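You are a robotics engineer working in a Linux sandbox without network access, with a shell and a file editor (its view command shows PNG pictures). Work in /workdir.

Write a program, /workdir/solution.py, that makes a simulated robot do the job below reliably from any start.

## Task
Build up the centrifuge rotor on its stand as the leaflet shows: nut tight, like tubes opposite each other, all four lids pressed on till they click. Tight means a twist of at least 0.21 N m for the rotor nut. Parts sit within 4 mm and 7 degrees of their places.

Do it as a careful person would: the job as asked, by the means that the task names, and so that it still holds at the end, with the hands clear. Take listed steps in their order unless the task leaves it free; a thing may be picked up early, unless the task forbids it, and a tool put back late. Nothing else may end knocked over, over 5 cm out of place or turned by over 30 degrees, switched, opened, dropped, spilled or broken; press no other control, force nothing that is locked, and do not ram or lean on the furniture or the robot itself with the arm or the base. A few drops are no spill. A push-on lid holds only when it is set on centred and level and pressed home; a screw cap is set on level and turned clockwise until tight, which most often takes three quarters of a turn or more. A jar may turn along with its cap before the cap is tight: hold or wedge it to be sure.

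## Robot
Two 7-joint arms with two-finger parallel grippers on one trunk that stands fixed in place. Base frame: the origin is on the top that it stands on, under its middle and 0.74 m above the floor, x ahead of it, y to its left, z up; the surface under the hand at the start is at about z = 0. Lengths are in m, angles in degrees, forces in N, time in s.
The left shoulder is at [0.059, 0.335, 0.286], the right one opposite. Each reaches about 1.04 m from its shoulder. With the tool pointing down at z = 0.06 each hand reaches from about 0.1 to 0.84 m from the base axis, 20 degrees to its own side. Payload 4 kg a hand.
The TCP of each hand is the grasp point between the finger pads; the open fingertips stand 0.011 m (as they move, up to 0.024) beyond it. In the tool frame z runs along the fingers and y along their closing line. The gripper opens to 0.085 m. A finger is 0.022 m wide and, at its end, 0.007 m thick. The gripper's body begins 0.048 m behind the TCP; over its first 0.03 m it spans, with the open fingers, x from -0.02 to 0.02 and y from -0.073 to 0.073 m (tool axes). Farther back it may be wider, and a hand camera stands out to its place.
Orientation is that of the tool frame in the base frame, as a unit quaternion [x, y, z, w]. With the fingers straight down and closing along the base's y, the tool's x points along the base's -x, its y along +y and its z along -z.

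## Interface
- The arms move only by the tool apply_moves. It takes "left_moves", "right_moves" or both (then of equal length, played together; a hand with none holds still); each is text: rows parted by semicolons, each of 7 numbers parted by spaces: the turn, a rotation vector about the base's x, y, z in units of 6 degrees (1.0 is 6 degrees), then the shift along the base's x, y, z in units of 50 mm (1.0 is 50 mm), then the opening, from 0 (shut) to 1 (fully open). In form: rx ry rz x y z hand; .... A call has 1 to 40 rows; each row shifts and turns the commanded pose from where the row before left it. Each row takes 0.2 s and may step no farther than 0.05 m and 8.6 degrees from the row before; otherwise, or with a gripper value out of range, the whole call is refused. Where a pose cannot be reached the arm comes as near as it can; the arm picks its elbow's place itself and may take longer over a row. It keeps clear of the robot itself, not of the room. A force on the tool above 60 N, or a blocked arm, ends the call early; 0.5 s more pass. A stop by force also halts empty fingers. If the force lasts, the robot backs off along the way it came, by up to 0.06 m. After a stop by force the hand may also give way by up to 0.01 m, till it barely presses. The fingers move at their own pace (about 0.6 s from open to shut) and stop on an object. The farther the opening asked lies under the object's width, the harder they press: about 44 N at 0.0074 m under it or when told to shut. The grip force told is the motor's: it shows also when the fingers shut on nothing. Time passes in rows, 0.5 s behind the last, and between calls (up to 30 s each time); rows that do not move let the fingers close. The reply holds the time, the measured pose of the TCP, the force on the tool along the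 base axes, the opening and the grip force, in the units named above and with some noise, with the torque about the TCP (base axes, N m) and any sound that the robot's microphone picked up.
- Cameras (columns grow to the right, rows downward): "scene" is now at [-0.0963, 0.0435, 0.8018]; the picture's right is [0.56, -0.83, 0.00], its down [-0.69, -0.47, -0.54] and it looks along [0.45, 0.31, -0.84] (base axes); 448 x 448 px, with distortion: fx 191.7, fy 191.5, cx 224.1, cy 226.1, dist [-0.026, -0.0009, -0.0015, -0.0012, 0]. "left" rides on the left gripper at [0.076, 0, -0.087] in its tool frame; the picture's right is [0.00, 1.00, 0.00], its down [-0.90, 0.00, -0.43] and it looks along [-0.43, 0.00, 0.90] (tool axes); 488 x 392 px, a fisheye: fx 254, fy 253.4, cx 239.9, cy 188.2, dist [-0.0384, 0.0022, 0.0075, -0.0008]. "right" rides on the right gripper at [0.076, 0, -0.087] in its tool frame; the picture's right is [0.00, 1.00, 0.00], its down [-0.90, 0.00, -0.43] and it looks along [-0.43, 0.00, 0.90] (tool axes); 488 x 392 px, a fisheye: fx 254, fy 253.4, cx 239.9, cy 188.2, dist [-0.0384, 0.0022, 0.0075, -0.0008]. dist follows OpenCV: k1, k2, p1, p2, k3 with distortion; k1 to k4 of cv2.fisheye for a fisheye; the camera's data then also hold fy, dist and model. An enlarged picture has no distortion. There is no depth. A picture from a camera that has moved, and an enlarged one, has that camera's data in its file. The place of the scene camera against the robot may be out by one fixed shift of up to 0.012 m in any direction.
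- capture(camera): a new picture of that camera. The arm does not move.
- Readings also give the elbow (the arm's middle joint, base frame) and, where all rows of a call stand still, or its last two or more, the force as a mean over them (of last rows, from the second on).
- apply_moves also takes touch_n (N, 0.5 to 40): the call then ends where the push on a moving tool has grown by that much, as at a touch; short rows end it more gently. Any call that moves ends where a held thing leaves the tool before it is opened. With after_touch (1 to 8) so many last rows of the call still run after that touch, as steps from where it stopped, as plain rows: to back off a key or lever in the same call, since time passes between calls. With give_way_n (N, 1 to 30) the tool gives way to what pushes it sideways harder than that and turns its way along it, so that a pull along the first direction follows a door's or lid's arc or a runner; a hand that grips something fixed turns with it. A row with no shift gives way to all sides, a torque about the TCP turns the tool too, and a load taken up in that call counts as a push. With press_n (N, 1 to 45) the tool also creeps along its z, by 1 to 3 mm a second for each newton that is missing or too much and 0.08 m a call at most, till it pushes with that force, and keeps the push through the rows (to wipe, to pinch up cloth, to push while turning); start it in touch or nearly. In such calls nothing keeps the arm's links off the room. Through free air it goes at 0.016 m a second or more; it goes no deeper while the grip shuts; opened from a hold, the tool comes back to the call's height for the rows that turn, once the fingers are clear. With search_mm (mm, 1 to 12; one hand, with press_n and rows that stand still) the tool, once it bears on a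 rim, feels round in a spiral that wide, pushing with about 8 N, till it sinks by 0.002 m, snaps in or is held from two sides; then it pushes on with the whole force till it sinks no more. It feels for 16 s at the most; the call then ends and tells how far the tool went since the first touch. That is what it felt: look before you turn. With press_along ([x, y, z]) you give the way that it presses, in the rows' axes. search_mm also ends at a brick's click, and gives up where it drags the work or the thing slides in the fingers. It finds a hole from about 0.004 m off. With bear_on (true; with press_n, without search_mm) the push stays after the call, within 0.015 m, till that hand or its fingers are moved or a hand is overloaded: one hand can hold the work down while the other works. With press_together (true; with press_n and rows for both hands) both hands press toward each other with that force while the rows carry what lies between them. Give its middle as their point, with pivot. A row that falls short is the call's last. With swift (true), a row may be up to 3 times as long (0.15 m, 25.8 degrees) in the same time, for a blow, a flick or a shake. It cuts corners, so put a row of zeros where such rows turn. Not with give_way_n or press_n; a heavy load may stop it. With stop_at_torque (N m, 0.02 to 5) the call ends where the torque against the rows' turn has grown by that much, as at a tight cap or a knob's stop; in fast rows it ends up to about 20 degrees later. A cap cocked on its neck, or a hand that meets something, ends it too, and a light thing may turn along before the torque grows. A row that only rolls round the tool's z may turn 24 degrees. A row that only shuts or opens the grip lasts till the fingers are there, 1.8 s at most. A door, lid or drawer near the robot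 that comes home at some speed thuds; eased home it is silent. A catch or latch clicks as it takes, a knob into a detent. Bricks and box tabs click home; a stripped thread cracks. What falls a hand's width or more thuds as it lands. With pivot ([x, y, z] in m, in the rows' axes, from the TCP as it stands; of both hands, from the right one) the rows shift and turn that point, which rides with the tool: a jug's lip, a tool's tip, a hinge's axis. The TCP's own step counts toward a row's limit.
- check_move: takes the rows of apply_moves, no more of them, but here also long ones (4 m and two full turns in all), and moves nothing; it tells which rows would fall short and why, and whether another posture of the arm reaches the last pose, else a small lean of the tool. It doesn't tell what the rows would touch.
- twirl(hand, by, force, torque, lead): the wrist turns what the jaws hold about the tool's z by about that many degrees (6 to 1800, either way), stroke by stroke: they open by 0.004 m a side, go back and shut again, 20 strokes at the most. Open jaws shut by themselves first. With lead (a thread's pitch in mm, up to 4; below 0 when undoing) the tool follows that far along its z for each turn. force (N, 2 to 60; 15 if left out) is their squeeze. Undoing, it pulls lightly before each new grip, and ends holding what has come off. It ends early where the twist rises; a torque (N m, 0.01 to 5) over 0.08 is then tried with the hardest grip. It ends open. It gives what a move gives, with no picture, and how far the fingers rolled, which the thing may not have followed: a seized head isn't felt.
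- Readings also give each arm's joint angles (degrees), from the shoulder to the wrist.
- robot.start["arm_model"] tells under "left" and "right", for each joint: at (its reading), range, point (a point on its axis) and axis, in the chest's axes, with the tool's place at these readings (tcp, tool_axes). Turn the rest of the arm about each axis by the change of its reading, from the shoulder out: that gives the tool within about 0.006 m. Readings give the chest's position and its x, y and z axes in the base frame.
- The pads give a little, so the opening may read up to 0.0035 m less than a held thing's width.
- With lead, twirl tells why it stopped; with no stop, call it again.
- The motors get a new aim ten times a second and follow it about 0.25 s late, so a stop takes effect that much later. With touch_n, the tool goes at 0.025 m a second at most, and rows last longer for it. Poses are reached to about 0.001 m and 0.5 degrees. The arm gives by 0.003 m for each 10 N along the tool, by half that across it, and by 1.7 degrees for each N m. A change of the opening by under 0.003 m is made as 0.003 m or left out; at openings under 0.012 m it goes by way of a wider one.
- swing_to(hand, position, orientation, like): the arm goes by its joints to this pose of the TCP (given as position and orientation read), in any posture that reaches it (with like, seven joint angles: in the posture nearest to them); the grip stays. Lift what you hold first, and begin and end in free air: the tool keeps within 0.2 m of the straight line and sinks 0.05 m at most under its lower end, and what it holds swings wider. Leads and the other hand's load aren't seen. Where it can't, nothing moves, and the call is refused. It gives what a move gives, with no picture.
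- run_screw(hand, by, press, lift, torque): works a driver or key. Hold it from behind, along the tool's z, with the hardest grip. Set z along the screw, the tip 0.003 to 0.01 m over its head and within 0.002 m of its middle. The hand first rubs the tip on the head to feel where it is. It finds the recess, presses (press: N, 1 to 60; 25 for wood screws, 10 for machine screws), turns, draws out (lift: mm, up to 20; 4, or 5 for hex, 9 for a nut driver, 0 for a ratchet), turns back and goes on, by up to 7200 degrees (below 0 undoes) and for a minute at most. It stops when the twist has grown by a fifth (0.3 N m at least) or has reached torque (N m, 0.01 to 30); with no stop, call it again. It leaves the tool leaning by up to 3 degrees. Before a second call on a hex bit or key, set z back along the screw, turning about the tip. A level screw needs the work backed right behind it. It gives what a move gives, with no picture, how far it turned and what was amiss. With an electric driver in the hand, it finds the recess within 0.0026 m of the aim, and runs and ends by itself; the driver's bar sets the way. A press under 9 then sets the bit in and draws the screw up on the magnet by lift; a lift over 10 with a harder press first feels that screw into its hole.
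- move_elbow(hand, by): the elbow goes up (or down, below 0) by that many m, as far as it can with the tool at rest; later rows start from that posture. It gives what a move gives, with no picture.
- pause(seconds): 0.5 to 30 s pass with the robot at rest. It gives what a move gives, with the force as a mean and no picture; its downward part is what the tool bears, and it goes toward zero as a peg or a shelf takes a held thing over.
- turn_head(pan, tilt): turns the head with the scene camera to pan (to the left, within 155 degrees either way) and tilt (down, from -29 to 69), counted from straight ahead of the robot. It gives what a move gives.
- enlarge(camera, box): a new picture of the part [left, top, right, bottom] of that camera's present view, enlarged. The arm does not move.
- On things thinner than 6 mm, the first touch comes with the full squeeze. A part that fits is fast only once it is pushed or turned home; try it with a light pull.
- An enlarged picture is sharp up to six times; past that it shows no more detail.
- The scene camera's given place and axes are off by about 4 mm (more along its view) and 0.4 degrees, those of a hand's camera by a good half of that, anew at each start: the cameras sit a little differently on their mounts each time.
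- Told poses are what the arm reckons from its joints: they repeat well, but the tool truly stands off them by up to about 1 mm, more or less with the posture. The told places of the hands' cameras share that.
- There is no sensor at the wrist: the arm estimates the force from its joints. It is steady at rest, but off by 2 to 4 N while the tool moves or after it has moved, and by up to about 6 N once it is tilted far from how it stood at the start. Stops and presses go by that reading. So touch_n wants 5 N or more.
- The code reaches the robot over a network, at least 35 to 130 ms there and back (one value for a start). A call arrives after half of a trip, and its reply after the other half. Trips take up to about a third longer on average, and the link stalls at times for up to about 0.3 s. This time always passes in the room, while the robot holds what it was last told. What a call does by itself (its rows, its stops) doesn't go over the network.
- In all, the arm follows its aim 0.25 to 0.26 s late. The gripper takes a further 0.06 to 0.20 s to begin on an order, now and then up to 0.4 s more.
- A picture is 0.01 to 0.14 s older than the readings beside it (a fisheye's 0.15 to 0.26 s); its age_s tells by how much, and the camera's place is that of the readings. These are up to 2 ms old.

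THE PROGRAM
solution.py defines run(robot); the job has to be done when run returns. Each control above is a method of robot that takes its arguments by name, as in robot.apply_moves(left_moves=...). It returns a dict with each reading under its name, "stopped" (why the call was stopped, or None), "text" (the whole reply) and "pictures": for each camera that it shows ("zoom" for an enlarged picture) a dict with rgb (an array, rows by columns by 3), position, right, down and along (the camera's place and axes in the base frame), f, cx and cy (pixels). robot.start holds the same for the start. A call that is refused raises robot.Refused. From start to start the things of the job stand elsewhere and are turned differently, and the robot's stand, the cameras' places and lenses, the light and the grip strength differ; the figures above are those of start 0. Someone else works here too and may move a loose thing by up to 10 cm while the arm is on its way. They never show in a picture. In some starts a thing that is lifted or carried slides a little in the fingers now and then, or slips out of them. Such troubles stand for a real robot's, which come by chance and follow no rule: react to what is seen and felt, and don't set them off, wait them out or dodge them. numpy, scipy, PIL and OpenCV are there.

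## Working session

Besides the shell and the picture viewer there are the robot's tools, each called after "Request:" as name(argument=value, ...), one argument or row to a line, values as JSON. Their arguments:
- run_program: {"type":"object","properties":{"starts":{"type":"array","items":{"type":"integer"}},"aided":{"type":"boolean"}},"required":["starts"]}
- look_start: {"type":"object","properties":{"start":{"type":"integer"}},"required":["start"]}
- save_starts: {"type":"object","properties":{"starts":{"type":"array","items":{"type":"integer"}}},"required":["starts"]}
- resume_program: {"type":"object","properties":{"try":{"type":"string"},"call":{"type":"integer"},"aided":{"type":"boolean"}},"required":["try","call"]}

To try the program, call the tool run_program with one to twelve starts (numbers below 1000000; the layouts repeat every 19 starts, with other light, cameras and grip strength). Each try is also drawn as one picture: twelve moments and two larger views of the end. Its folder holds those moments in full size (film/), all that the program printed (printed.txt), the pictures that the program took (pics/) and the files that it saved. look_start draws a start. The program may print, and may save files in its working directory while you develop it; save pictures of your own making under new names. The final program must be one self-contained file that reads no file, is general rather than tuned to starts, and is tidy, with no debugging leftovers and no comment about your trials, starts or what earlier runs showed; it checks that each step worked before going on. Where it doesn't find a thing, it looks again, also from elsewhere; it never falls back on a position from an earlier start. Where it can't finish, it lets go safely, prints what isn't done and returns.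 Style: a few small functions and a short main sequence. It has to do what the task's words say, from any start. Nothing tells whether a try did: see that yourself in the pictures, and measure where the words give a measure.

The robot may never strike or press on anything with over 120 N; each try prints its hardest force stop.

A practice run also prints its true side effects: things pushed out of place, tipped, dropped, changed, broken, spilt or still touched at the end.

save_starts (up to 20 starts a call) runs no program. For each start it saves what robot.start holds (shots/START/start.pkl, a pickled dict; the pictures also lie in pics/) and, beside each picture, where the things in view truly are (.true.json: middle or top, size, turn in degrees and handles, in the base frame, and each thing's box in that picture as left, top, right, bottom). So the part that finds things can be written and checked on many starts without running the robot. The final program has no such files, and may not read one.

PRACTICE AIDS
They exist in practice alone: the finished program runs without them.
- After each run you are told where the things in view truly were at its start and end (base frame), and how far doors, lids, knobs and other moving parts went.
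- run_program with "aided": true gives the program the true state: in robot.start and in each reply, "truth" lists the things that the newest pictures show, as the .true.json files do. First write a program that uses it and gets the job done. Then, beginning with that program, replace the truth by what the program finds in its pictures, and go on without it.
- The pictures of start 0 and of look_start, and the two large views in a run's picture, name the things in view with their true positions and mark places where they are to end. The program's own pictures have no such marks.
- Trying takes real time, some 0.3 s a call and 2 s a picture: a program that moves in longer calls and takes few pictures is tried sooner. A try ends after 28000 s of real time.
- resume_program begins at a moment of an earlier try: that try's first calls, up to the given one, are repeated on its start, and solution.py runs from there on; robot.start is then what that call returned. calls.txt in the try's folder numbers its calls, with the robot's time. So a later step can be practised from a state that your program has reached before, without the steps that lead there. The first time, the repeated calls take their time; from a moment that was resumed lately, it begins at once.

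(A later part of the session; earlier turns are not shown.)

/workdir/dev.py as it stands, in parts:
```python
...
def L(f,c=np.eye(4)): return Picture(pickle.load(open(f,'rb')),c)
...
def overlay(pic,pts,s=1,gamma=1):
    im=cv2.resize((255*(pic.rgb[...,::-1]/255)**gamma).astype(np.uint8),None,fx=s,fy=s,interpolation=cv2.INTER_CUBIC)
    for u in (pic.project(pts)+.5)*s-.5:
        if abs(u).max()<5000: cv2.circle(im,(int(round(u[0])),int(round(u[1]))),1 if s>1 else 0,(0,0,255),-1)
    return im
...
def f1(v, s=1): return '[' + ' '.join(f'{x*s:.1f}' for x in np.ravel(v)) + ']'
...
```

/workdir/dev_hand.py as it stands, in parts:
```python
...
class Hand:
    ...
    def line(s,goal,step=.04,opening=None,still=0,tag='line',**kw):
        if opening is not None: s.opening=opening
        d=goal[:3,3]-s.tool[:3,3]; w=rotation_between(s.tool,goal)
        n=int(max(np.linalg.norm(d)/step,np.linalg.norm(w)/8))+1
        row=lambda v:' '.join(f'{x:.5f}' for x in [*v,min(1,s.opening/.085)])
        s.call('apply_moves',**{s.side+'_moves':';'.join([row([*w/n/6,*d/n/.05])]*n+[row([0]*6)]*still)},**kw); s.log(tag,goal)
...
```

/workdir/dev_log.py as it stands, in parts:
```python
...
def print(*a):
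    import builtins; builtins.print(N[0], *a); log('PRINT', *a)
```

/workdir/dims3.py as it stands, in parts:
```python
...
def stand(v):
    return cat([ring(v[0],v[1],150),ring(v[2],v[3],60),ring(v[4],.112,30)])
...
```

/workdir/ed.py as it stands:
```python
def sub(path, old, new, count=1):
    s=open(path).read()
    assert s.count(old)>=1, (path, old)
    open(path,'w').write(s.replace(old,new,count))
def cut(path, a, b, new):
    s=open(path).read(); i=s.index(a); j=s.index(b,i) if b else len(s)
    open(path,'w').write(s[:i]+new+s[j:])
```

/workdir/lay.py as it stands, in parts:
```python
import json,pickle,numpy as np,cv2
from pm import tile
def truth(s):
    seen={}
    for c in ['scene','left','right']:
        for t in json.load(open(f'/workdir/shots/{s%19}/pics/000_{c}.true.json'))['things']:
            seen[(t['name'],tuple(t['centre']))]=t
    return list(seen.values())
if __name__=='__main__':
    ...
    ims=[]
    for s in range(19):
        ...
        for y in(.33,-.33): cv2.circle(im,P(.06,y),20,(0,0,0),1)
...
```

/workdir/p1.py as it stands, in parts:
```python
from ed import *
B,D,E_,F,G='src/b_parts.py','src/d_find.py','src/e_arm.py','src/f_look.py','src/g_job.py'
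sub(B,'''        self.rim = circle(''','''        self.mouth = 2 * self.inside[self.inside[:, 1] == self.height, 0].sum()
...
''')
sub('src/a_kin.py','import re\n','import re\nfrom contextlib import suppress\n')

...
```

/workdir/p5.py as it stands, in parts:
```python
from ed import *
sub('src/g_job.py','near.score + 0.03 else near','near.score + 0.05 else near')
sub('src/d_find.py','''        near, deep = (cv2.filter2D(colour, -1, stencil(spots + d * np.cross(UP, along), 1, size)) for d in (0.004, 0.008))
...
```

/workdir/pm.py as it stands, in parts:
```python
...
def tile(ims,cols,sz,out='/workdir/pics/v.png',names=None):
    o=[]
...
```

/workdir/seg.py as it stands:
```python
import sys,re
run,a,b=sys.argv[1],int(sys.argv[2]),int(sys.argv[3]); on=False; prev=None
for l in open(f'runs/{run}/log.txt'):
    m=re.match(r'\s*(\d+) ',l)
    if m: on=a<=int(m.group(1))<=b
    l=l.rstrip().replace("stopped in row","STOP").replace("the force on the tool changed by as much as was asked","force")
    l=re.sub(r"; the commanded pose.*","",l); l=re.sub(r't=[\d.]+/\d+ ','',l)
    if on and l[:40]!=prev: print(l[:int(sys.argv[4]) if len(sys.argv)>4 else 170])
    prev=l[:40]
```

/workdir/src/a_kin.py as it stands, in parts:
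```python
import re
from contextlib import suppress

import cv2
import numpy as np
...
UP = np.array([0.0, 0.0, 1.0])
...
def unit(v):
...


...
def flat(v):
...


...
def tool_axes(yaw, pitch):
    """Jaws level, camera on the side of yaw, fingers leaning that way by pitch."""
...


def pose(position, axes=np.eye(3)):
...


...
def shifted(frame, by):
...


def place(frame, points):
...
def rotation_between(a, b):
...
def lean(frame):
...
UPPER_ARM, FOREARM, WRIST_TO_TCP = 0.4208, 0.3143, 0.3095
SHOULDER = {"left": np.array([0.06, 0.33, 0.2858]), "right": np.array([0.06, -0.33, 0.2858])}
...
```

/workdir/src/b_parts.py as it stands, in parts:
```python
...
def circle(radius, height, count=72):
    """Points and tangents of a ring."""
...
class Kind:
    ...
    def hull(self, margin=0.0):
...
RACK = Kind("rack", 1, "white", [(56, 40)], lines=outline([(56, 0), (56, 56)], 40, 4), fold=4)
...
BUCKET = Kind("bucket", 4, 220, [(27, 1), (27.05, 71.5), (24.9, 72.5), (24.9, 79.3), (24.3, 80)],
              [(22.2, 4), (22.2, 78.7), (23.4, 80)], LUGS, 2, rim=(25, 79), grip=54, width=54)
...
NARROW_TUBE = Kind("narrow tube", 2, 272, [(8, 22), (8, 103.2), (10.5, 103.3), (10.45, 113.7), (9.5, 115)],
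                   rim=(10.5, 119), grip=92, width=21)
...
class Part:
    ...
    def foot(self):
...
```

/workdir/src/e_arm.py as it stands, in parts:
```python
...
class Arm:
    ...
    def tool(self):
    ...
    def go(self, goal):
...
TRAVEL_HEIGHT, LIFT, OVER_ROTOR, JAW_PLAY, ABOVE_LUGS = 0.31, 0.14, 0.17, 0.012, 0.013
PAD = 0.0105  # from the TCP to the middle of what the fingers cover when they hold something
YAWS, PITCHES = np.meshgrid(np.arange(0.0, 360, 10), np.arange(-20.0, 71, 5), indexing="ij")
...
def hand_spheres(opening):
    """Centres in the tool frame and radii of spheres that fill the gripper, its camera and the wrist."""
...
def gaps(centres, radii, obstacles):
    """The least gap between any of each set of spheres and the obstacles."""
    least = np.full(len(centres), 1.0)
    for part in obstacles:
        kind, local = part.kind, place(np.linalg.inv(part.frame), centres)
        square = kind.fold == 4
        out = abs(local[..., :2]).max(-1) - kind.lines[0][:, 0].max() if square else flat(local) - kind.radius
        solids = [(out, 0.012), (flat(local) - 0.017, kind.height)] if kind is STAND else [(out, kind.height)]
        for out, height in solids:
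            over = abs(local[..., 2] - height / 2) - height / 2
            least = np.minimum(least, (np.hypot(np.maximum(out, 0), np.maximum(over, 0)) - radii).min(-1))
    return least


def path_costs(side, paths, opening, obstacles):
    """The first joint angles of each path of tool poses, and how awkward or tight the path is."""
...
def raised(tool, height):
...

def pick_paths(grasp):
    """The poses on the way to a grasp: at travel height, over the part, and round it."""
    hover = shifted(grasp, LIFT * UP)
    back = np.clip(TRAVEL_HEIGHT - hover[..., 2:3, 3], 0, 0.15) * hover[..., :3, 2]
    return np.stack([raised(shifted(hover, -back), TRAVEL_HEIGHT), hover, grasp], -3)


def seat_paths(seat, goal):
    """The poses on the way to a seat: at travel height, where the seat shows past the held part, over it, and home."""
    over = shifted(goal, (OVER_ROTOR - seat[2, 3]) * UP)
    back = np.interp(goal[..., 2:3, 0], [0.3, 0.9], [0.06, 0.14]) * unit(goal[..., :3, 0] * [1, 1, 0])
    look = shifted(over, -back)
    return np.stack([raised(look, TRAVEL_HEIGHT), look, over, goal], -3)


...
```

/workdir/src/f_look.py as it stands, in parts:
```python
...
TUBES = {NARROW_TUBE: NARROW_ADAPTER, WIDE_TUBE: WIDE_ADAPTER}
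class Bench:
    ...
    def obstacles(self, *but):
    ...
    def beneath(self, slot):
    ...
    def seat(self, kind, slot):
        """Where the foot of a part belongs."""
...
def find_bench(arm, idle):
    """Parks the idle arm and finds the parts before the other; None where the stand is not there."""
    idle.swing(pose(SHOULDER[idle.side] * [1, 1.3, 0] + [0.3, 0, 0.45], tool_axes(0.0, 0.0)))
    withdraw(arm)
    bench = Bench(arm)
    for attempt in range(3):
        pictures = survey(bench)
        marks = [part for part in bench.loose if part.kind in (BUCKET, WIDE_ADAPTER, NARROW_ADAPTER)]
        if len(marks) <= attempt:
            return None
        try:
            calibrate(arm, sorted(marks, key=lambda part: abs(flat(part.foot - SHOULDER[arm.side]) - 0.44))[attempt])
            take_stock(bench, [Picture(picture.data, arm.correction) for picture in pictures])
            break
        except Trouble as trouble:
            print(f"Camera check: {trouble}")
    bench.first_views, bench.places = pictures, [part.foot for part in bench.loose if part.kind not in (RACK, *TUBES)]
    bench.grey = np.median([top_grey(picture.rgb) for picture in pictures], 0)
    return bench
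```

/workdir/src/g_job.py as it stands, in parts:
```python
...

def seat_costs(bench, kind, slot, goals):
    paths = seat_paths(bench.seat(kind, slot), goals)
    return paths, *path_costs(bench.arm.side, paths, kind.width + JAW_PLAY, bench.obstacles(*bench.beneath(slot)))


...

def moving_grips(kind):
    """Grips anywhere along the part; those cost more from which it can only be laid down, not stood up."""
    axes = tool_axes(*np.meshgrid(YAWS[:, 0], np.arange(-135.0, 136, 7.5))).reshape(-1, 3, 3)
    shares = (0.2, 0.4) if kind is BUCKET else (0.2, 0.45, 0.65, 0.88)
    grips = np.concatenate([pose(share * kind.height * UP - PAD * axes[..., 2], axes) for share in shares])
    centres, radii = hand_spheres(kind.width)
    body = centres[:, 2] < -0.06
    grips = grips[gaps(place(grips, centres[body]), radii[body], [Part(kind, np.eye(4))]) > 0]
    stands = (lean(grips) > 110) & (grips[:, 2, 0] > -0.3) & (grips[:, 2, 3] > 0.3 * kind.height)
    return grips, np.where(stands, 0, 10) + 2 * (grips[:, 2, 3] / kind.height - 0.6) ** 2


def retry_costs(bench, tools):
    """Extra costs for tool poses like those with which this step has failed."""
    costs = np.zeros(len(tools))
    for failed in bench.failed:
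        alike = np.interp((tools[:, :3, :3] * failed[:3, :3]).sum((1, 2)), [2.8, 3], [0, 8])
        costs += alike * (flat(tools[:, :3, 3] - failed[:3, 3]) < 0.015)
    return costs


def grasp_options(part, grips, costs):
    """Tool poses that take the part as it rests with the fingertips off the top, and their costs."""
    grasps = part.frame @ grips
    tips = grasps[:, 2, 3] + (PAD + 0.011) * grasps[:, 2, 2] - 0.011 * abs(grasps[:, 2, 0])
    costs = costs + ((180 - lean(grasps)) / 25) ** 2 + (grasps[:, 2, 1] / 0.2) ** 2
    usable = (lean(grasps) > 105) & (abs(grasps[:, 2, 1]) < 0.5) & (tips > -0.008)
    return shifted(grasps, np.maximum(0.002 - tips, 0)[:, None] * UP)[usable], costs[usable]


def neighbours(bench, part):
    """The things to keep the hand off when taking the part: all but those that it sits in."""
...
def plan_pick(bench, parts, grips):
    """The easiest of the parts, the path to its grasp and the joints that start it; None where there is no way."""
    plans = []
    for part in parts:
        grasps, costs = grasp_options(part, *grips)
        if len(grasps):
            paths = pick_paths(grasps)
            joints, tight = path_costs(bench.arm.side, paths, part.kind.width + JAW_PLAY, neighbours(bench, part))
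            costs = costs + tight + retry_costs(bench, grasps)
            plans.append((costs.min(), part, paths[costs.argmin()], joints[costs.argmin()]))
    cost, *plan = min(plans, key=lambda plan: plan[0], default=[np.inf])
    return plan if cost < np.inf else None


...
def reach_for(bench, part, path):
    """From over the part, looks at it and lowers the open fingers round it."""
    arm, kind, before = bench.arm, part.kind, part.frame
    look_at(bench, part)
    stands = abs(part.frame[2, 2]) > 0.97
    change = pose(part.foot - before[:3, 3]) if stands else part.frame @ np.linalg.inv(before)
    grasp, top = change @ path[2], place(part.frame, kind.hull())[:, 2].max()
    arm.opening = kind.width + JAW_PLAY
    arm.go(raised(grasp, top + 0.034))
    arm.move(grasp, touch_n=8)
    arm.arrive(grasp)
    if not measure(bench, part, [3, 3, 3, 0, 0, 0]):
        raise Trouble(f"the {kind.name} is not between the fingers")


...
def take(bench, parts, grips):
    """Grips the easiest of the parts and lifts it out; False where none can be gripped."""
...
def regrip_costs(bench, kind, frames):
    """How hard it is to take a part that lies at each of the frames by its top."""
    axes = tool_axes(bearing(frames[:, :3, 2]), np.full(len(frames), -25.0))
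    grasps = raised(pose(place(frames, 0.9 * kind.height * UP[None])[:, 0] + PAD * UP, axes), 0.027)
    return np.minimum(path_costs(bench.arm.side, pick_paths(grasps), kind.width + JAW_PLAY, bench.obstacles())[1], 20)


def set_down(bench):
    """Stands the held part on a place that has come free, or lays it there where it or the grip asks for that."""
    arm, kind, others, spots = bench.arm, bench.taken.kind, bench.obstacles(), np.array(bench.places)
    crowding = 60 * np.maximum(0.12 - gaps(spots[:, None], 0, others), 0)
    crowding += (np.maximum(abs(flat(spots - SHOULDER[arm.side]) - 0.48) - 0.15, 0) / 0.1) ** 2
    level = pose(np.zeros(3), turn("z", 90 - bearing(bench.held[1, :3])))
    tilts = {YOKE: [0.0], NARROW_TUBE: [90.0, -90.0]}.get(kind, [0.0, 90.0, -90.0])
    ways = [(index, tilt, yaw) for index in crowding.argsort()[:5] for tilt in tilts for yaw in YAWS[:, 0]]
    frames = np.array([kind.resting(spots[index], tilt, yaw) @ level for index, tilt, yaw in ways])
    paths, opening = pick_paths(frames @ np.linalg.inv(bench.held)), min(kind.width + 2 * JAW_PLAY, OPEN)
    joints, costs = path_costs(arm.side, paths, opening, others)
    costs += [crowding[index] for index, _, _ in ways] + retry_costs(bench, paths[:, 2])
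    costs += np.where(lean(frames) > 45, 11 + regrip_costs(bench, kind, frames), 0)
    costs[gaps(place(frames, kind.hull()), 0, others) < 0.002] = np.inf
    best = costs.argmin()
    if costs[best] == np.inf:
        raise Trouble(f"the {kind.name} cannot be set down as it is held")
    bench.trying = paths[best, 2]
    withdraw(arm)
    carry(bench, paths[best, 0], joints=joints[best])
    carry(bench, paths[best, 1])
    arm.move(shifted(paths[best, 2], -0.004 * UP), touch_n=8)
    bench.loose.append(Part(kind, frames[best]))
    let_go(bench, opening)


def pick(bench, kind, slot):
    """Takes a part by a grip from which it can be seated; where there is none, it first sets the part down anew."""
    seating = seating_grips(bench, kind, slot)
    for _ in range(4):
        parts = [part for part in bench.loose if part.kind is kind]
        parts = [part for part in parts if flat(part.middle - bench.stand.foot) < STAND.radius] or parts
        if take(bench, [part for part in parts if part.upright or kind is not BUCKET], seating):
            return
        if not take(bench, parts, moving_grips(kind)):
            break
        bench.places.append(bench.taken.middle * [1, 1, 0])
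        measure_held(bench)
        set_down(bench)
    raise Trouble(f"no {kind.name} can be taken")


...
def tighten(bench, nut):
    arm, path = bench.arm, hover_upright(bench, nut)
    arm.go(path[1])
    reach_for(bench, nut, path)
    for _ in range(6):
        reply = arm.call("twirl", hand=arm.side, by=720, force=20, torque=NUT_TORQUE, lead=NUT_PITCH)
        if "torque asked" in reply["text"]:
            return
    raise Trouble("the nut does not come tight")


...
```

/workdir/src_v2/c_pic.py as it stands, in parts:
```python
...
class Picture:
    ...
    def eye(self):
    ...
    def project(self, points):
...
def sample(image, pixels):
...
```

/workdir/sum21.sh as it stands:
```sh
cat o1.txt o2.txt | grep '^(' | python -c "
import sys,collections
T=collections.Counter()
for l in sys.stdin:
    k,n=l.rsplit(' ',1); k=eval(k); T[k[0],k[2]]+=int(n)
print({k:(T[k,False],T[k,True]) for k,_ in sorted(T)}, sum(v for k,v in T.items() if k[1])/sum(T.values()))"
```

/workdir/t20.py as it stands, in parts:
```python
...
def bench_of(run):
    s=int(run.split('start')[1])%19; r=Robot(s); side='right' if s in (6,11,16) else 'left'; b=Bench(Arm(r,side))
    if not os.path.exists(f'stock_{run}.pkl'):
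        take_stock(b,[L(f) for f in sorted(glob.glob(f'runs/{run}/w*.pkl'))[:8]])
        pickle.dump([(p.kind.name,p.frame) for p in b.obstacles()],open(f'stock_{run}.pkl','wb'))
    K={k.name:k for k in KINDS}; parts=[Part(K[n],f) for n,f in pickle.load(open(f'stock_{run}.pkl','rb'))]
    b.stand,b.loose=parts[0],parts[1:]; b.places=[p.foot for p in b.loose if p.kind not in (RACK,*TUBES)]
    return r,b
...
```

```bash
cd /workdir && cat vf.py; ls runs/031_start72/e*.pkl | head -12 | tr '\n' ' '; ls runs/031_start72/w*.pkl | head -60 | xargs -n1 basename | tr '\n' ' '; python seg.py 031_start73 1226 1250 160; python vf.py 400 031_start73:898 031_start72:1219 031_start73:376
```

```text
from dev import *
from pm import tile
K={k.name:k for k in KINDS}
def rec(run,n):
    d=pickle.load(open(f'runs/{run}/f{n:04d}.pkl','rb')); out=[]
    for e in ([d['other']] if 'other' in d else [])+[d]:
        e=dict(e,rgb=cv2.imdecode(e['rgb'],1)); out.append(Picture(e,e['corr']))
    return d,out
def draw(p,kind,frames):
    s=2; im=cv2.resize(np.ascontiguousarray(p.rgb[...,::-1]),None,fx=s,fy=s,interpolation=cv2.INTER_CUBIC)
    for f,c in zip(frames,((0,255,0),(0,0,255),(255,0,255))):
        for q in p.project(place(f,kind.edges(f,p.eye)[0])): cv2.circle(im,tuple(((q+.5)*s).astype(int)),1,c,-1)
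    return im
if __name__=='__main__':
    ims=[]
    for a in sys.argv[2:]:
        run,n=a.split(':'); d,ps=rec(run,int(n))
        ims+=[draw(p,K[d['kind']],[d['frame'],d['result']]) for p in ps]
    c=min(len(ims),3); tile(ims,c,int(sys.argv[1]))
runs/031_start72/e0121.pkl runs/031_start72/e0402.pkl runs/031_start72/e0485.pkl runs/031_start72/e0497.pkl runs/031_start72/e0509.pkl runs/031_start72/e0512.pkl runs/031_start72/e0524.pkl runs/031_start72/e0608.pkl runs/031_start72/e0620.pkl runs/031_start72/e0665.pkl runs/031_start72/e0677.pkl runs/031_start72/e0714.pkl w0006.pkl w0009.pkl w0012.pkl w0015.pkl w0018.pkl w0021.pkl w0024.pkl w0027.pkl w0048.pkl w0075.pkl w0088.pkl w0091.pkl w0094.pkl w0097.pkl w0100.pkl w0103.pkl w0106.pkl w0109.pkl w0125.pkl w0128.pkl w0131.pkl w0134.pkl w0137.pkl w0140.pkl w0143.pkl w0146.pkl w0150.pkl w0153.pkl w0156.pkl w0159.pkl w0162.pkl w0165.pkl w0168.pkl w0171.pkl w0175.pkl w0178.pkl w0181.pkl w0184.pkl w0187.pkl w0190.pkl w0193.pkl w0196.pkl w0200.pkl w0203.pkl w0206.pkl w0209.pkl w0212.pkl w0215.pkl w0218.pkl w0221.pkl w0225.pkl w0228.pkl w0231.pkl w0234.pkl w0237.pkl w0240.pkl w0243.pkl w0246.pkl w0250.pkl w0253.pkl 1226 apply  p=[604.2 -422.7 68.2] F=[-0.7 0.1 1.8] w=46.3
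1227 apply {'touch_n': 8} p=[604.3 -423.3 26.7] F=[0.7 0.9 3.3] w=46.3
   1228 fit wide tube held score 0.40 foot [620.6 -315.2 17.6] d=[0.1 -0.5 0.6][-0.0 -0.0 -0.0] truth-fit [0.1 0.0 -1.6] tilt 89
1229 apply  p=[604.4 -423.6 27.3] F=[0.5 0.8 4.0] w=33.3
1230 apply  p=[552.6 -319.7 180.3] F=[1.1 -0.7 -0.5] w=33.3
1231 apply  p=[552.6 -320.4 310.1] F=[-0.3 1.1 -0.8] w=33.3
1232 REFUSED swing_to was refused: it found no way there; nothing moved
1233 swing  p=[480.0 -327.6 386.2] F=[1.3 1.3 0.1] w=33.3 q=[0, 15, 0, 75, 0, 91, -58]
1234 REFUSED swing_to was refused: it found no way there; nothing moved
PRINT Looking again: swing_to was refused: it found no way there; nothing moved
1235 swing  p=[501.2 -355.0 310.0] F=[-0.5 1.2 0.9] w=33.3 q=[-48, 44, -21, 82, -44, 96, 129]
1236 apply  p=[501.4 -354.8 279.7] F=[0.6 -0.1 1.1] w=33.3
   1237 fit wide adapter score 0.01 foot [504.1 -204.5 17.0] d=[-0.1 -0.0 0.0][0.0 0.0 0.0] truth-fit [-0.1 -0.5 0.0] tilt 0
PRINT Looking again: the wide adapter is not where it was
1239 apply  p=[501.3 -354.7 310.8] F=[0.3 -1.1 -0.5] w=33.3
1240 REFUSED swing_to was refused: it found no way there; nothing moved
1241 swing  p=[473.0 -252.2 386.3] F=[0.5 0.2 -1.1] w=33.3 q=[9, 15, -2, 75, 1, 90, 0]
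1242 swing  p=[430.0 -73.2 309.9] F=[-1.4 4.4 0.9] w=33.3 q=[78, 45, 22, 79, 43, 98, -128]
1243 apply  p=[429.8 -74.3 280.0] F=[-1.0 4.2 1.0] w=33.3
   1244 fit wide adapter score 0.01 foot [504.3 -205.0 17.0] d=[0.3 0.2 0.0][0.0 0.0 0.0] truth-fit [-0.3 -0.0 0.0] tilt 0
PRINT Looking again: the wide adapter is not where it was
1246 apply  p=[429.2 -74.7 310.1] F=[-2.5 3.4 -1.0] w=33.3
1247 REFUSED swing_to was refused: it found no way there; nothing moved
1248 swing  p=[477.5 -282.4 385.2] F=[-0.2 1.2 1.3] w=33.3 q=[8, 14, 2, 75, -1, 90, 1]
1249 swing  p=[578.0 -433.5 309.4] F=[-1.8 2.9 0.3] w=33.3 q=[-43, 45, -2, 77, -60, 96, 127]
1250 apply  p=[596.9 -381.3 250.7] F=[-0.2 0.7 -0.2] w=33.3
```

View /workdir/pics/v.png

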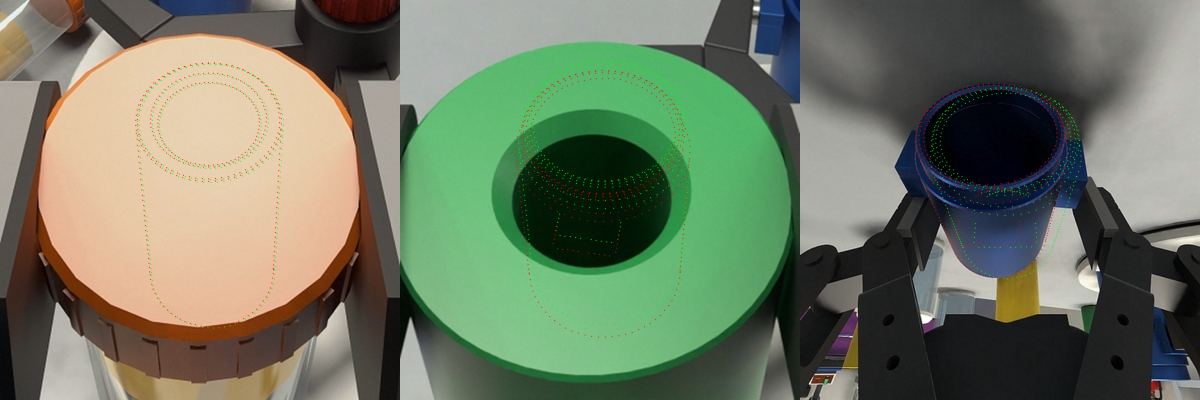

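```bash
cd /workdir && cat > t28.py <<'EOF'
from dev import *
run='runs/031_start72'; ws=sorted(glob.glob(run+'/w*.pkl')); n=lambda f:int(f[-8:-4])
first=[L(f) for f in ws[:8]]; now=[L(f) for f in ws if 571<n(f)<600][:8]
print([n(f) for f in ws if 571<n(f)<600])
for a,b in zip(first,now): print(f1((a.told-b.told)[:3,3],1e3),np.round(rotation_between(a.told,b.told),2),end='; ')
ims=[]
for i in (1,2):
    for p in (first[i],now[i]): ims.append(overlay(p,circle(.04,0.02)[0]+[.675,.029,0],1))
tile(ims,2,488)
EOF
python t28.py
```

```text
[575, 578, 581, 584, 587, 590, 593, 596]
[-0.5 1.5 -1.4] [ 0.22  0.06 -0.14]; [0.2 0.5 0.1] [ 0.12  0.14 -0.16]; [-0.2 -0.2 0.3] [-0.02 -0.03  0.22]; [-0.8 -0.7 -0.7] [-0.02  0.15 -0.07]; [0.1 -0.1 -0.3] [ 0.19 -0.02  0.16]; [-0.7 -0.6 0.5] [-0.21  0.23  0.2 ]; [-0.4 -0.4 -0.4] [-0.23  0.23  0.19]; [0.4 0.4 -0.2] [-0.02 -0.21 -0.11]; 
```

View /workdir/pics/v.png

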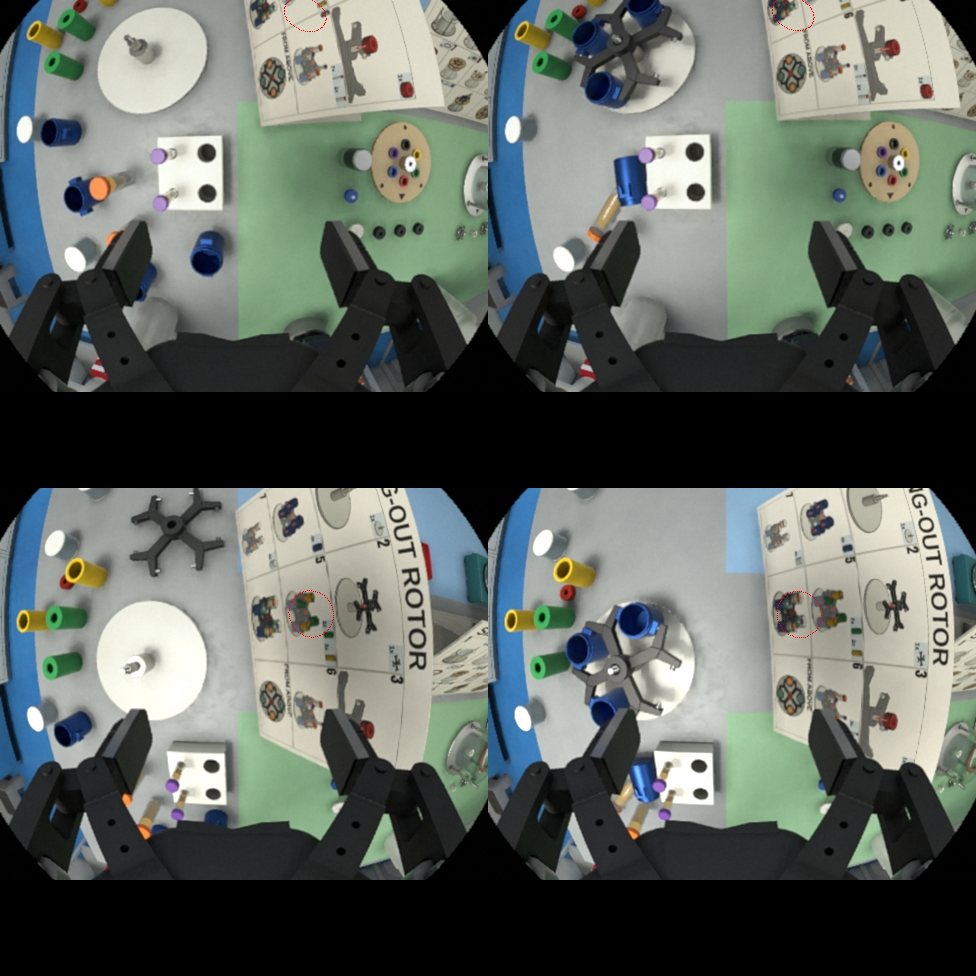

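```bash
cd /workdir && cat > t29.py <<'EOF'
from dev import *
ims=[]
for run in ['029_start60','029_start63','029_start67','029_start68','031_start73','025_start64']:
    ps=[L(f) for f in sorted(glob.glob(f'runs/{run}/w*.pkl'))[:8]]
    sg=np.sign(ps[4].eye[1]); xs=np.arange(1.1,0.0,-.0025); ys=np.arange(.62,-.2,-.0025) if sg>0 else np.arange(.42,-.4,-.0025)
    g=np.stack([*np.meshgrid(xs,ys,indexing='ij'),np.zeros((len(xs),len(ys)))],-1)
    d=np.array([flat(g-(p.eye+[.03,0,0])) for p in ps[:4]]); 
    im=np.choose(d.argmin(0)[...,None],[sample(p.rgb,p.project(g)) for p in ps[:4]])[...,::-1].copy()
    for y in np.arange(-.4,.7,.1):
        u=int((ys[0]-y)/.0025); cv2.line(im,(u,0),(u,8),(0,0,255),1); cv2.putText(im,'%.1f'%y,(u-12,20),0,.33,(0,0,255))
    ims.append(im[:440,:328])
cv2.imwrite('pics/v.png',np.vstack([np.hstack(ims[:3]),np.hstack(ims[3:])]))
EOF
python t29.py
```

```text
(no output)
```

View /workdir/pics/v.png

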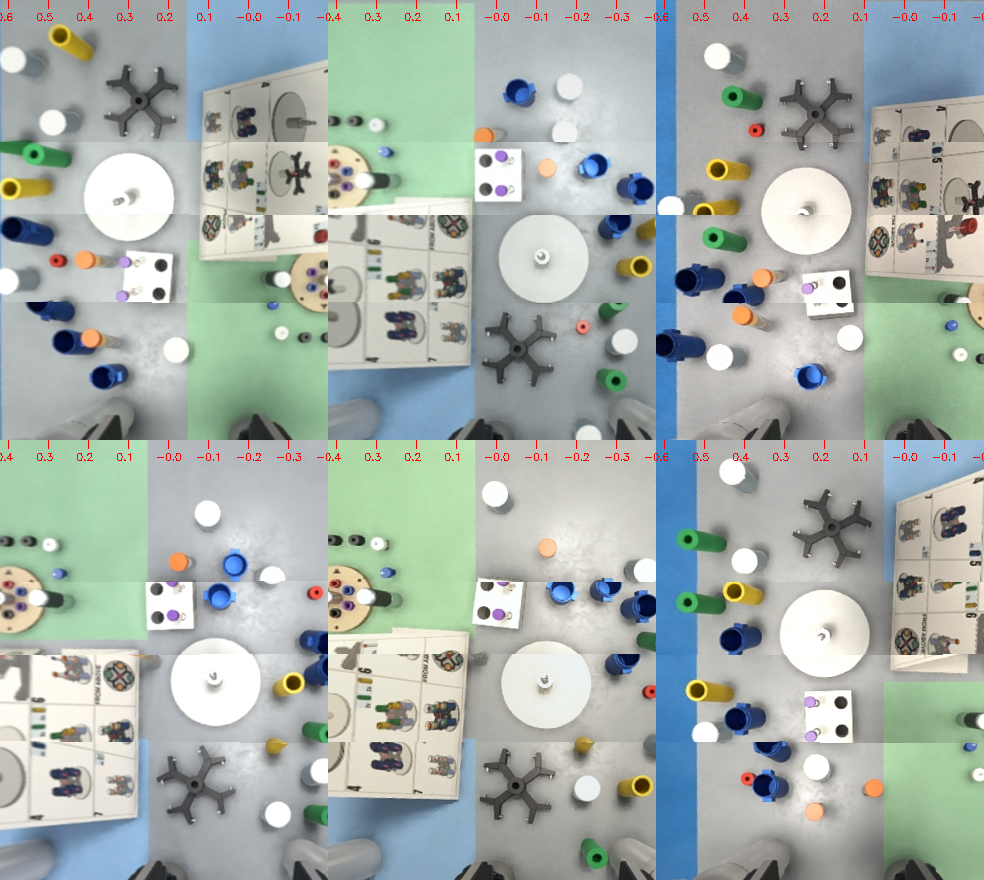

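```bash
cd /workdir && rm -rf src_v3 && cp -r src src_v3 && cat > p6.py <<'EOF'
from ed import *
E,F,G='src/e_arm.py','src/f_look.py','src/g_job.py'
sub(E,'''        square = kind.fold == 4
        out = abs(local[..., :2]).max(-1) - kind.lines[0][:, 0].max() if square else flat(local) - kind.radius
''','''        out = flat(local) - kind.radius
        if kind.fold == 4:
            out = np.maximum(out, abs(local[..., :2]).max(-1) - kind.lines[0][:, 0].max())
''')
sub(E,'''def pick_paths(grasp):
    """The poses on the way to a grasp: at travel height, over the part, and round it."""
    hover = shifted(grasp, LIFT * UP)
''','''def backed_off(tool, by):
    """The tool raised the steepest way on which its jaws do not move sideways."""
    return shifted(tool, by * unit(UP - tool[..., 2:3, 1] * tool[..., :3, 1]))


def pick_paths(grasp):
    """The poses on the way to a grasp: at travel height, over the part, and round it."""
    hover = backed_off(grasp, LIFT)
''')
sub(E,'''    back = np.interp(goal[..., 2:3, 0], [0.3, 0.9], [0.06, 0.14]) * unit(goal[..., :3, 0] * [1, 1, 0])
    look = shifted(over, -back)
''','''    back = np.interp(180 - lean(goal), [18, 45, 60, 70], [0.06, 0.12, 0.18, 0.23])
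    look = shifted(over, -back[..., None] * unit(goal[..., :3, 0] * [1, 1, 0]))
''')
sub(G,'''def seat_costs(bench, kind, slot, goals):
    paths = seat_paths(bench.seat(kind, slot), goals)
    return paths, *path_costs(bench.arm.side, paths, kind.width + JAW_PLAY, bench.obstacles(*bench.beneath(slot)))
''','''def bench_costs(bench, paths, opening, obstacles):
    """Like path_costs; it also keeps the wrist high on the inner side of the stand, where the leaflet leans."""
    joints, costs = path_costs(bench.arm.side, paths, opening, obstacles)
    wrist = place(paths[:, -1], np.array([[0, 0, -0.12], [0, 0, -WRIST_TO_TCP]]))
    inward = (bench.stand.foot[1] - wrist[..., 1]) * np.sign(SHOULDER[bench.arm.side][1])
    return joints, costs + np.interp((inward - wrist[..., 2]).max(1), [0.04, 0.08], [0, 40])


def seat_costs(bench, kind, slot, goals):
    paths = seat_paths(bench.seat(kind, slot), goals)
    return paths, *bench_costs(bench, paths, kind.width + JAW_PLAY, bench.obstacles(*bench.beneath(slot)))
''')
sub(G,'path_costs(bench.arm.side, paths, part.kind.width + JAW_PLAY, neighbours(bench, part))','bench_costs(bench, paths, part.kind.width + JAW_PLAY, neighbours(bench, part))')
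sub(G,'path_costs(bench.arm.side, pick_paths(grasps)','bench_costs(bench, pick_paths(grasps)')
sub(G,'path_costs(arm.side, paths, opening, others)','bench_costs(bench, paths, opening, others)')
sub(G,'''    grips = np.concatenate([pose(share * kind.height * UP - PAD * axes[..., 2], axes) for share in shares])
''','''    grips = np.concatenate([pose(share * kind.height * UP - depth * axes[..., 2], axes)
                            for share in shares for depth in (PAD, PAD + 0.006)])
''')
sub(G,'''    return grips, np.where(stands, 0, 10) + 2 * (grips[:, 2, 3] / kind.height - 0.6) ** 2
''','''    return grips, np.where(stands, 0, 10) + 2 * (grips[:, 2, 3] / kind.height - 0.6) ** 2 + 5 * (np.arange(len(body0)) // len(axes) % 2)[keep]
''')
sub(G,'''    grips = grips[gaps(place(grips, centres[body]), radii[body], [Part(kind, np.eye(4))]) > 0]
''','''    keep = gaps(place(grips, centres[body]), radii[body], [Part(kind, np.eye(4))]) > 0
    body0, grips = grips, grips[keep]
''')
sub(G,'abs(grasps[:, 2, 1]) < 0.5)','abs(grasps[:, 2, 1]) < 0.72)')
sub(G,'''    arm.go(raised(grasp, top + 0.034))
''','''    arm.go(backed_off(grasp, max(top + 0.034 - grasp[2, 3], 0)))
''')
sub(G,'''def pick(bench, kind, slot):
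''','''def take_neighbour(bench, parts):
    """Takes the nearest loose thing that may keep the hand from one of the parts."""
    def distance(other):
        return min(gaps(place(part.frame, part.kind.hull())[None], 0, [other])[0] for part in parts)

    others = [other for other in bench.loose if other.kind not in (RACK, NARROW_TUBE, parts[0].kind)]
    for other in sorted(others, key=distance):
        if distance(other) < 0.08 and take(bench, [other], moving_grips(other.kind)):
            bench.places = [spot for spot in bench.places if flat(spot - other.middle) > 0.03]
            return True
    return False


def pick(bench, kind, slot):
''')
sub(G,'''        if not take(bench, parts, moving_grips(kind)):
            break
        bench.places.append(bench.taken.middle * [1, 1, 0])
''','''        if take(bench, parts, moving_grips(kind)):
            bench.places.append(bench.taken.middle * [1, 1, 0])
        elif not parts or not take_neighbour(bench, parts):
            break
''')
sub(G,'for _ in range(4):\n        parts','for _ in range(6):\n        parts')
EOF
python p6.py; (timeout 560 python -u t21.py 1 300 > o1.txt & timeout 560 python -u t21.py 2 300 > o2.txt; wait); cat o1.txt o2.txt | grep -v '^(' | cut -c10-130 | head -50; bash sum21.sh
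```

```text
44 bucket 90.0 [575.0 -187.4] yaw 47 gap 0.002 stand r=0.135 [7] no bucket can be taken
46 nut 90.0 [510.8 397.9] yaw -126 gap 0.001 stand r=0.128 [120, 112, 112, 112, 112, 112] no nut can be taken
50 nut 90.0 [572.0 486.9] yaw 133 gap 0.001 bucket r=0.202 [0] the narrow adapter cannot be set down as it is held
61 bucket 90.0 [317.2 188.6] yaw -65 gap 0.001 rack r=0.299 [15] no bucket can be taken
61 wide tube 90.0 [364.9 179.4] yaw -9 gap 0.001 rack r=0.259 [] no wide tube can be taken
50 narrow tube 90.0 [472.6 301.4] yaw 64 gap 0.000 stand r=0.128 [] no narrow tube can be taken
50 narrow tube 90.0 [522.4 187.7] yaw -31 gap 0.004 stand r=0.126 [] no narrow tube can be taken
63 narrow tube 90.0 [565.8 -68.3] yaw 112 gap 0.001 stand r=0.122 [7] no narrow tube can be taken
61 narrow adapter 90.0 [644.9 417.3] yaw 148 gap 0.001 stand r=0.128 [7] no narrow adapter can be taken
61 nut 90.0 [861.0 534.8] yaw -10 gap 0.014 narrow adapter r=0.355 [30, 23] the wide adapter cannot be set down as it is 
60 lid 90.0 [477.6 335.7] yaw -119 gap 0.001 stand r=0.136 [] no lid can be taken
61 narrow tube 90.0 [491.6 363.7] yaw -129 gap 0.000 stand r=0.122 [0] no narrow tube can be taken
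46 nut 90.0 [480.7 267.4] yaw -99 gap 0.001 stand r=0.129 [] no nut can be taken
62 nut 90.0 [313.7 361.5] yaw 102 gap 0.000 nut r=0.301 [8, 98, 98, 98, 98, 98] no nut can be taken
57 nut 180.0 [423.1 435.2] yaw 20 gap 0.005 bucket r=0.208 [0, 135, 128, 113, 112, 112] no nut can be taken
63 narrow tube 90.0 [562.9 -58.5] yaw 115 gap 0.003 stand r=0.124 [7] no narrow tube can be taken
64 narrow adapter 90.0 [725.0 260.3] yaw 119 gap 0.000 stand r=0.126 [8, 15] no narrow adapter can be taken
50 nut 90.0 [625.9 526.7] yaw 70 gap 0.001 wide adapter r=0.242 [0] the bucket cannot be set down as it is held
59 wide tube 90.0 [438.5 313.5] yaw 122 gap 0.001 rack r=0.164 [] no wide tube can be taken
63 narrow tube 90.0 [586.4 -53.3] yaw -76 gap 0.000 rack r=0.147 [7] no narrow tube can be taken
64 nut 90.0 [275.4 270.3] yaw 40 gap 0.012 bucket r=0.347 [23, 15, 90] the nut cannot be set down as it is held
58 bucket 90.0 [544.9 399.1] yaw -170 gap 0.000 stand r=0.133 [] no bucket can be taken
44 lid 90.0 [351.6 -200.2] yaw -47 gap 0.001 stand r=0.132 [] no lid can be taken
61 nut 90.0 [721.1 412.0] yaw -174 gap 0.042 nut r=0.169 [82, 82, 82, 82, 82, 82] no nut can be taken
44 bucket 90.0 [582.4 -177.1] yaw 48 gap 0.001 stand r=0.137 [7] no bucket can be taken
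63 wide tube 90.0 [886.5 -29.9] yaw -91 gap 0.064 lid r=0.441 [23] no wide tube can be taken
64 bucket 90.0 [506.0 272.8] yaw -131 gap 0.001 stand r=0.132 [] no bucket can be taken
59 narrow adapter 90.0 [688.5 418.6] yaw 156 gap 0.000 stand r=0.132 [15] no narrow adapter can be taken
60 narrow tube 90.0 [592.2 417.2] yaw -173 gap 0.001 bucket r=0.122 [] no narrow tube can be taken
61 nut 90.0 [713.4 250.2] yaw 161 gap 0.008 stand r=0.128 [90] the nut cannot be set down as it is held
59 nut 90.0 [703.2 596.9] yaw 11 gap 0.057 nut r=0.296 [105, 105, 105, 105, 105, 105] no nut can be taken
39 bucket 90.0 [615.3 377.1] yaw 138 gap 0.002 stand r=0.132 [8] no bucket can be taken
59 wide tube 90.0 [486.4 262.4] yaw -54 gap 0.001 stand r=0.129 [] no wide tube can be taken
63 narrow tube 90.0 [735.9 7.8] yaw -90 gap 0.002 rack r=0.308 [23] no narrow tube can be taken
60 nut 90.0 [496.9 379.5] yaw 146 gap 0.019 stand r=0.138 [98, 90, 90, 90, 90, 90] no nut can be taken
46 nut 90.0 [445.9 210.5] yaw 58 gap 0.001 rack r=0.185 [] no nut can be taken
62 bucket 90.0 [487.3 377.0] yaw -127 gap 0.001 stand r=0.135 [] no bucket can be taken
46 narrow adapter 90.0 [703.5 390.4] yaw -50 gap 0.001 stand r=0.130 [8] no narrow adapter can be taken
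64 nut 180.0 [462.9 389.3] yaw 11 gap 0.006 wide adapter r=0.244 [8, 135, 135, 128, 120, 120] no nut can be taken/workdir/t21.py:7: RuntimeWarning: invalid value encountered in arccos
  if r: TAKES.append(round(float(np.degrees(np.arccos(-(np.linalg.inv(b.held))[2,2])))))
Traceback (most recent call last):
  File "/workdir/t21.py", line 35, in <module>
    try: pick(b,kind,slot); insert(b,kind,slot); res='ok'
         ~~~~^^^^^^^^^^^^^
  File "<string>", line 1173, in pick
  File "<string>", line 1157, in take_neighbour
  File "/workdir/t21.py", line 7, in take
    if r: TAKES.append(round(float(np.degrees(np.arccos(-(np.linalg.inv(b.held))[2,2])))))
                       ~~~~~^^^^^^^^^^^^^^^^^^^^^^^^^^^^^^^^^^^^^^^^^^^^^^^^^^^^^^^^^^^^^
ValueError: cannot convert float NaN to integer
/workdir/t21.py:7: RuntimeWarning: invalid value encountered in arccos
  if r: TAKES.append(round(float(np.degrees(np.arccos(-(np.linalg.inv(b.held))[2,2])))))
Traceback (most recent call last):
  File "/workdir/t21.py", line 35, in <module>
    try: pick(b,kind,slot); insert(b,kind,slot); res='ok'
         ~~~~^^^^^^^^^^^^^
  File "<string>", line 1173, in pick
  File "<string>", line 1157, in take_neighbour
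  File "/workdir/t21.py", line 7, in take
    if r: TAKES.append(round(float(np.degrees(np.arccos(-(np.linalg.inv(b.held))[2,2])))))
                       ~~~~~^^^^^^^^^^^^^^^^^^^^^^^^^^^^^^^^^^^^^^^^^^^^^^^^^^^^^^^^^^^^^
ValueError: cannot convert float NaN to integer
Traceback (most recent call last):
  File "<string>", line 6, in <module>
    print({k:(T[k,False],T[k,True]) for k,_ in sorted(T)}, sum(v for k,v in T.items() if k[1])/sum(T.values()))
                                                           ~~~~~~~~~~~~~~~~~~~~~~~~~~~~~~~~~~~^~~~~~~~~~~~~~~~
ZeroDivisionError: division by zero
```

```bash
cd /workdir && sed -i 's/np.arccos(-(np.linalg.inv(b.held))\[2,2\])/np.arccos(np.clip(-(np.linalg.inv(b.held))[2,2],-1,1))/' t21.py && sed -i 's/b.places=\[p.foot for p in b.loose if p.kind not in (RACK,\*TUBES)\]/b.places=[(p.foot+q.foot)*[.5,.5,0] for i,p in enumerate(b.loose) for q in b.loose[i:]]/' t20.py && cat > p7.py <<'EOF'
from ed import *
E,F,G='src/e_arm.py','src/f_look.py','src/g_job.py'
sub(F,'''    bench.first_views, bench.places = pictures, [part.foot for part in bench.loose if part.kind not in (RACK, *TUBES)]
''','''    bench.first_views = pictures
    bench.places = [(a.foot + b.foot) * [0.5, 0.5, 0] for a, b in combinations_with_replacement(bench.loose, 2)]
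''')
sub('src/a_kin.py','from contextlib import suppress\n','from contextlib import suppress\nfrom itertools import combinations_with_replacement\n')
cut(G,'def moving_grips','def retry_costs','''def moving_grips(kind):
    """Grips anywhere along the part; shallow ones cost more, and those from which it can only be laid down."""
    shares = (0.2, 0.4) if kind is BUCKET else (0.2, 0.45, 0.65, 0.88)
    yaw, pitch, share, shallow = map(np.ravel, np.meshgrid(YAWS[:, 0], np.arange(-135.0, 136, 7.5), shares, [0, 0.006]))
    axes = tool_axes(yaw, pitch)
    grips = pose(np.outer(share * kind.height, UP) - (PAD + shallow)[:, None] * axes[..., 2], axes)
    stands = (pitch > -18) & (pitch < 70) & (grips[:, 2, 3] > 0.3 * kind.height)
    costs = np.where(stands, 0, 10) + 2 * (share - 0.6) ** 2 + 800 * shallow
    centres, radii = hand_spheres(kind.width)
    body = centres[:, 2] < -0.06
    clear = gaps(place(grips, centres[body]), radii[body], [Part(kind, np.eye(4))]) > 0
    return grips[clear], costs[clear]


''')
sub(G,'''            bench.places = [spot for spot in bench.places if flat(spot - other.middle) > 0.03]
''','''            bench.places = [spot for spot in bench.places if flat(spot - other.middle) > 0.05]
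''')
sub(G,'''        if take(bench, parts, moving_grips(kind)):
            bench.places.append(bench.taken.middle * [1, 1, 0])
        elif not parts or not take_neighbour(bench, parts):
            break
''','''        if not parts or not (take(bench, parts, moving_grips(kind)) or take_neighbour(bench, parts)):
            break
''')
sub(G,'''crowding.argsort()[:5]''','''crowding.argsort()[:24:2]''')
EOF
python p7.py; grep -n "^def cut" -A6 ed.py; (timeout 560 python -u t21.py 1 400 > o1.txt & timeout 560 python -u t21.py 2 400 > o2.txt; wait); cat o1.txt o2.txt | grep -v '^(' | cut -c10-130 | grep -v "gap 0.00[0-4] \(stand\|rack\)" | head -30; bash sum21.sh
```

```text
5:def cut(path, a, b, new):
6-    s=open(path).read(); i=s.index(a); j=s.index(b,i) if b else len(s)
7-    open(path,'w').write(s[:i]+new+s[j:])
50 nut 90.0 [572.0 486.9] yaw 133 gap 0.001 bucket r=0.202 [0, 105, 112, 112, 112, 112] no nut can be taken
61 nut 90.0 [779.8 518.8] yaw 0 gap 0.008 wide adapter r=0.287 [15, 105, 113, 113, 113, 113] no nut can be taken
39 bucket 90.0 [414.4 310.3] yaw 64 gap 0.005 stand r=0.135 [] no bucket can be taken
64 nut 180.0 [369.4 266.7] yaw 132 gap 0.011 rack r=0.255 [15, 8, 7, 15, 8, 135] no nut can be taken
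61 nut 90.0 [870.7 478.5] yaw -41 gap 0.001 wide adapter r=0.329 [30, 113, 105, 105, 105, 105] no nut can be taken
59 narrow tube 90.0 [467.2 268.8] yaw 134 gap 0.008 rack r=0.144 [] no narrow tube can be taken
61 nut 90.0 [861.0 534.8] yaw -10 gap 0.014 nut r=0.355 [30, 23, 120, 120, 120, 120] no nut can be taken
62 nut 90.0 [313.7 361.5] yaw 102 gap 0.000 bucket r=0.301 [7, 105, 105, 105, 105, 105] no nut can be taken
63 wide tube 90.0 [886.5 -29.9] yaw -91 gap 0.064 lid r=0.441 [23] no wide tube can be taken
60 narrow tube 90.0 [592.2 417.2] yaw -173 gap 0.001 bucket r=0.122 [] no narrow tube can be taken
64 nut 180.0 [462.9 389.3] yaw 11 gap 0.006 bucket r=0.244 [8, 0, 135, 128, 112, 112] no nut can be taken
44 bucket 90.0 [599.9 -159.2] yaw -104 gap 0.010 bucket r=0.147 [7] no bucket can be taken
57 nut 180.0 [510.9 419.6] yaw -112 gap 0.008 stand r=0.134 [0, 0, 135, 128, 112, 112] no nut can be taken
{'bucket': (12, 220), 'lid': (5, 195), 'narrow adapter': (4, 100), 'narrow tube': (14, 99), 'nut': (12, 50), 'wide adapter': (2, 112), 'wide tube': (5, 91)} 0.9413680781758957
```

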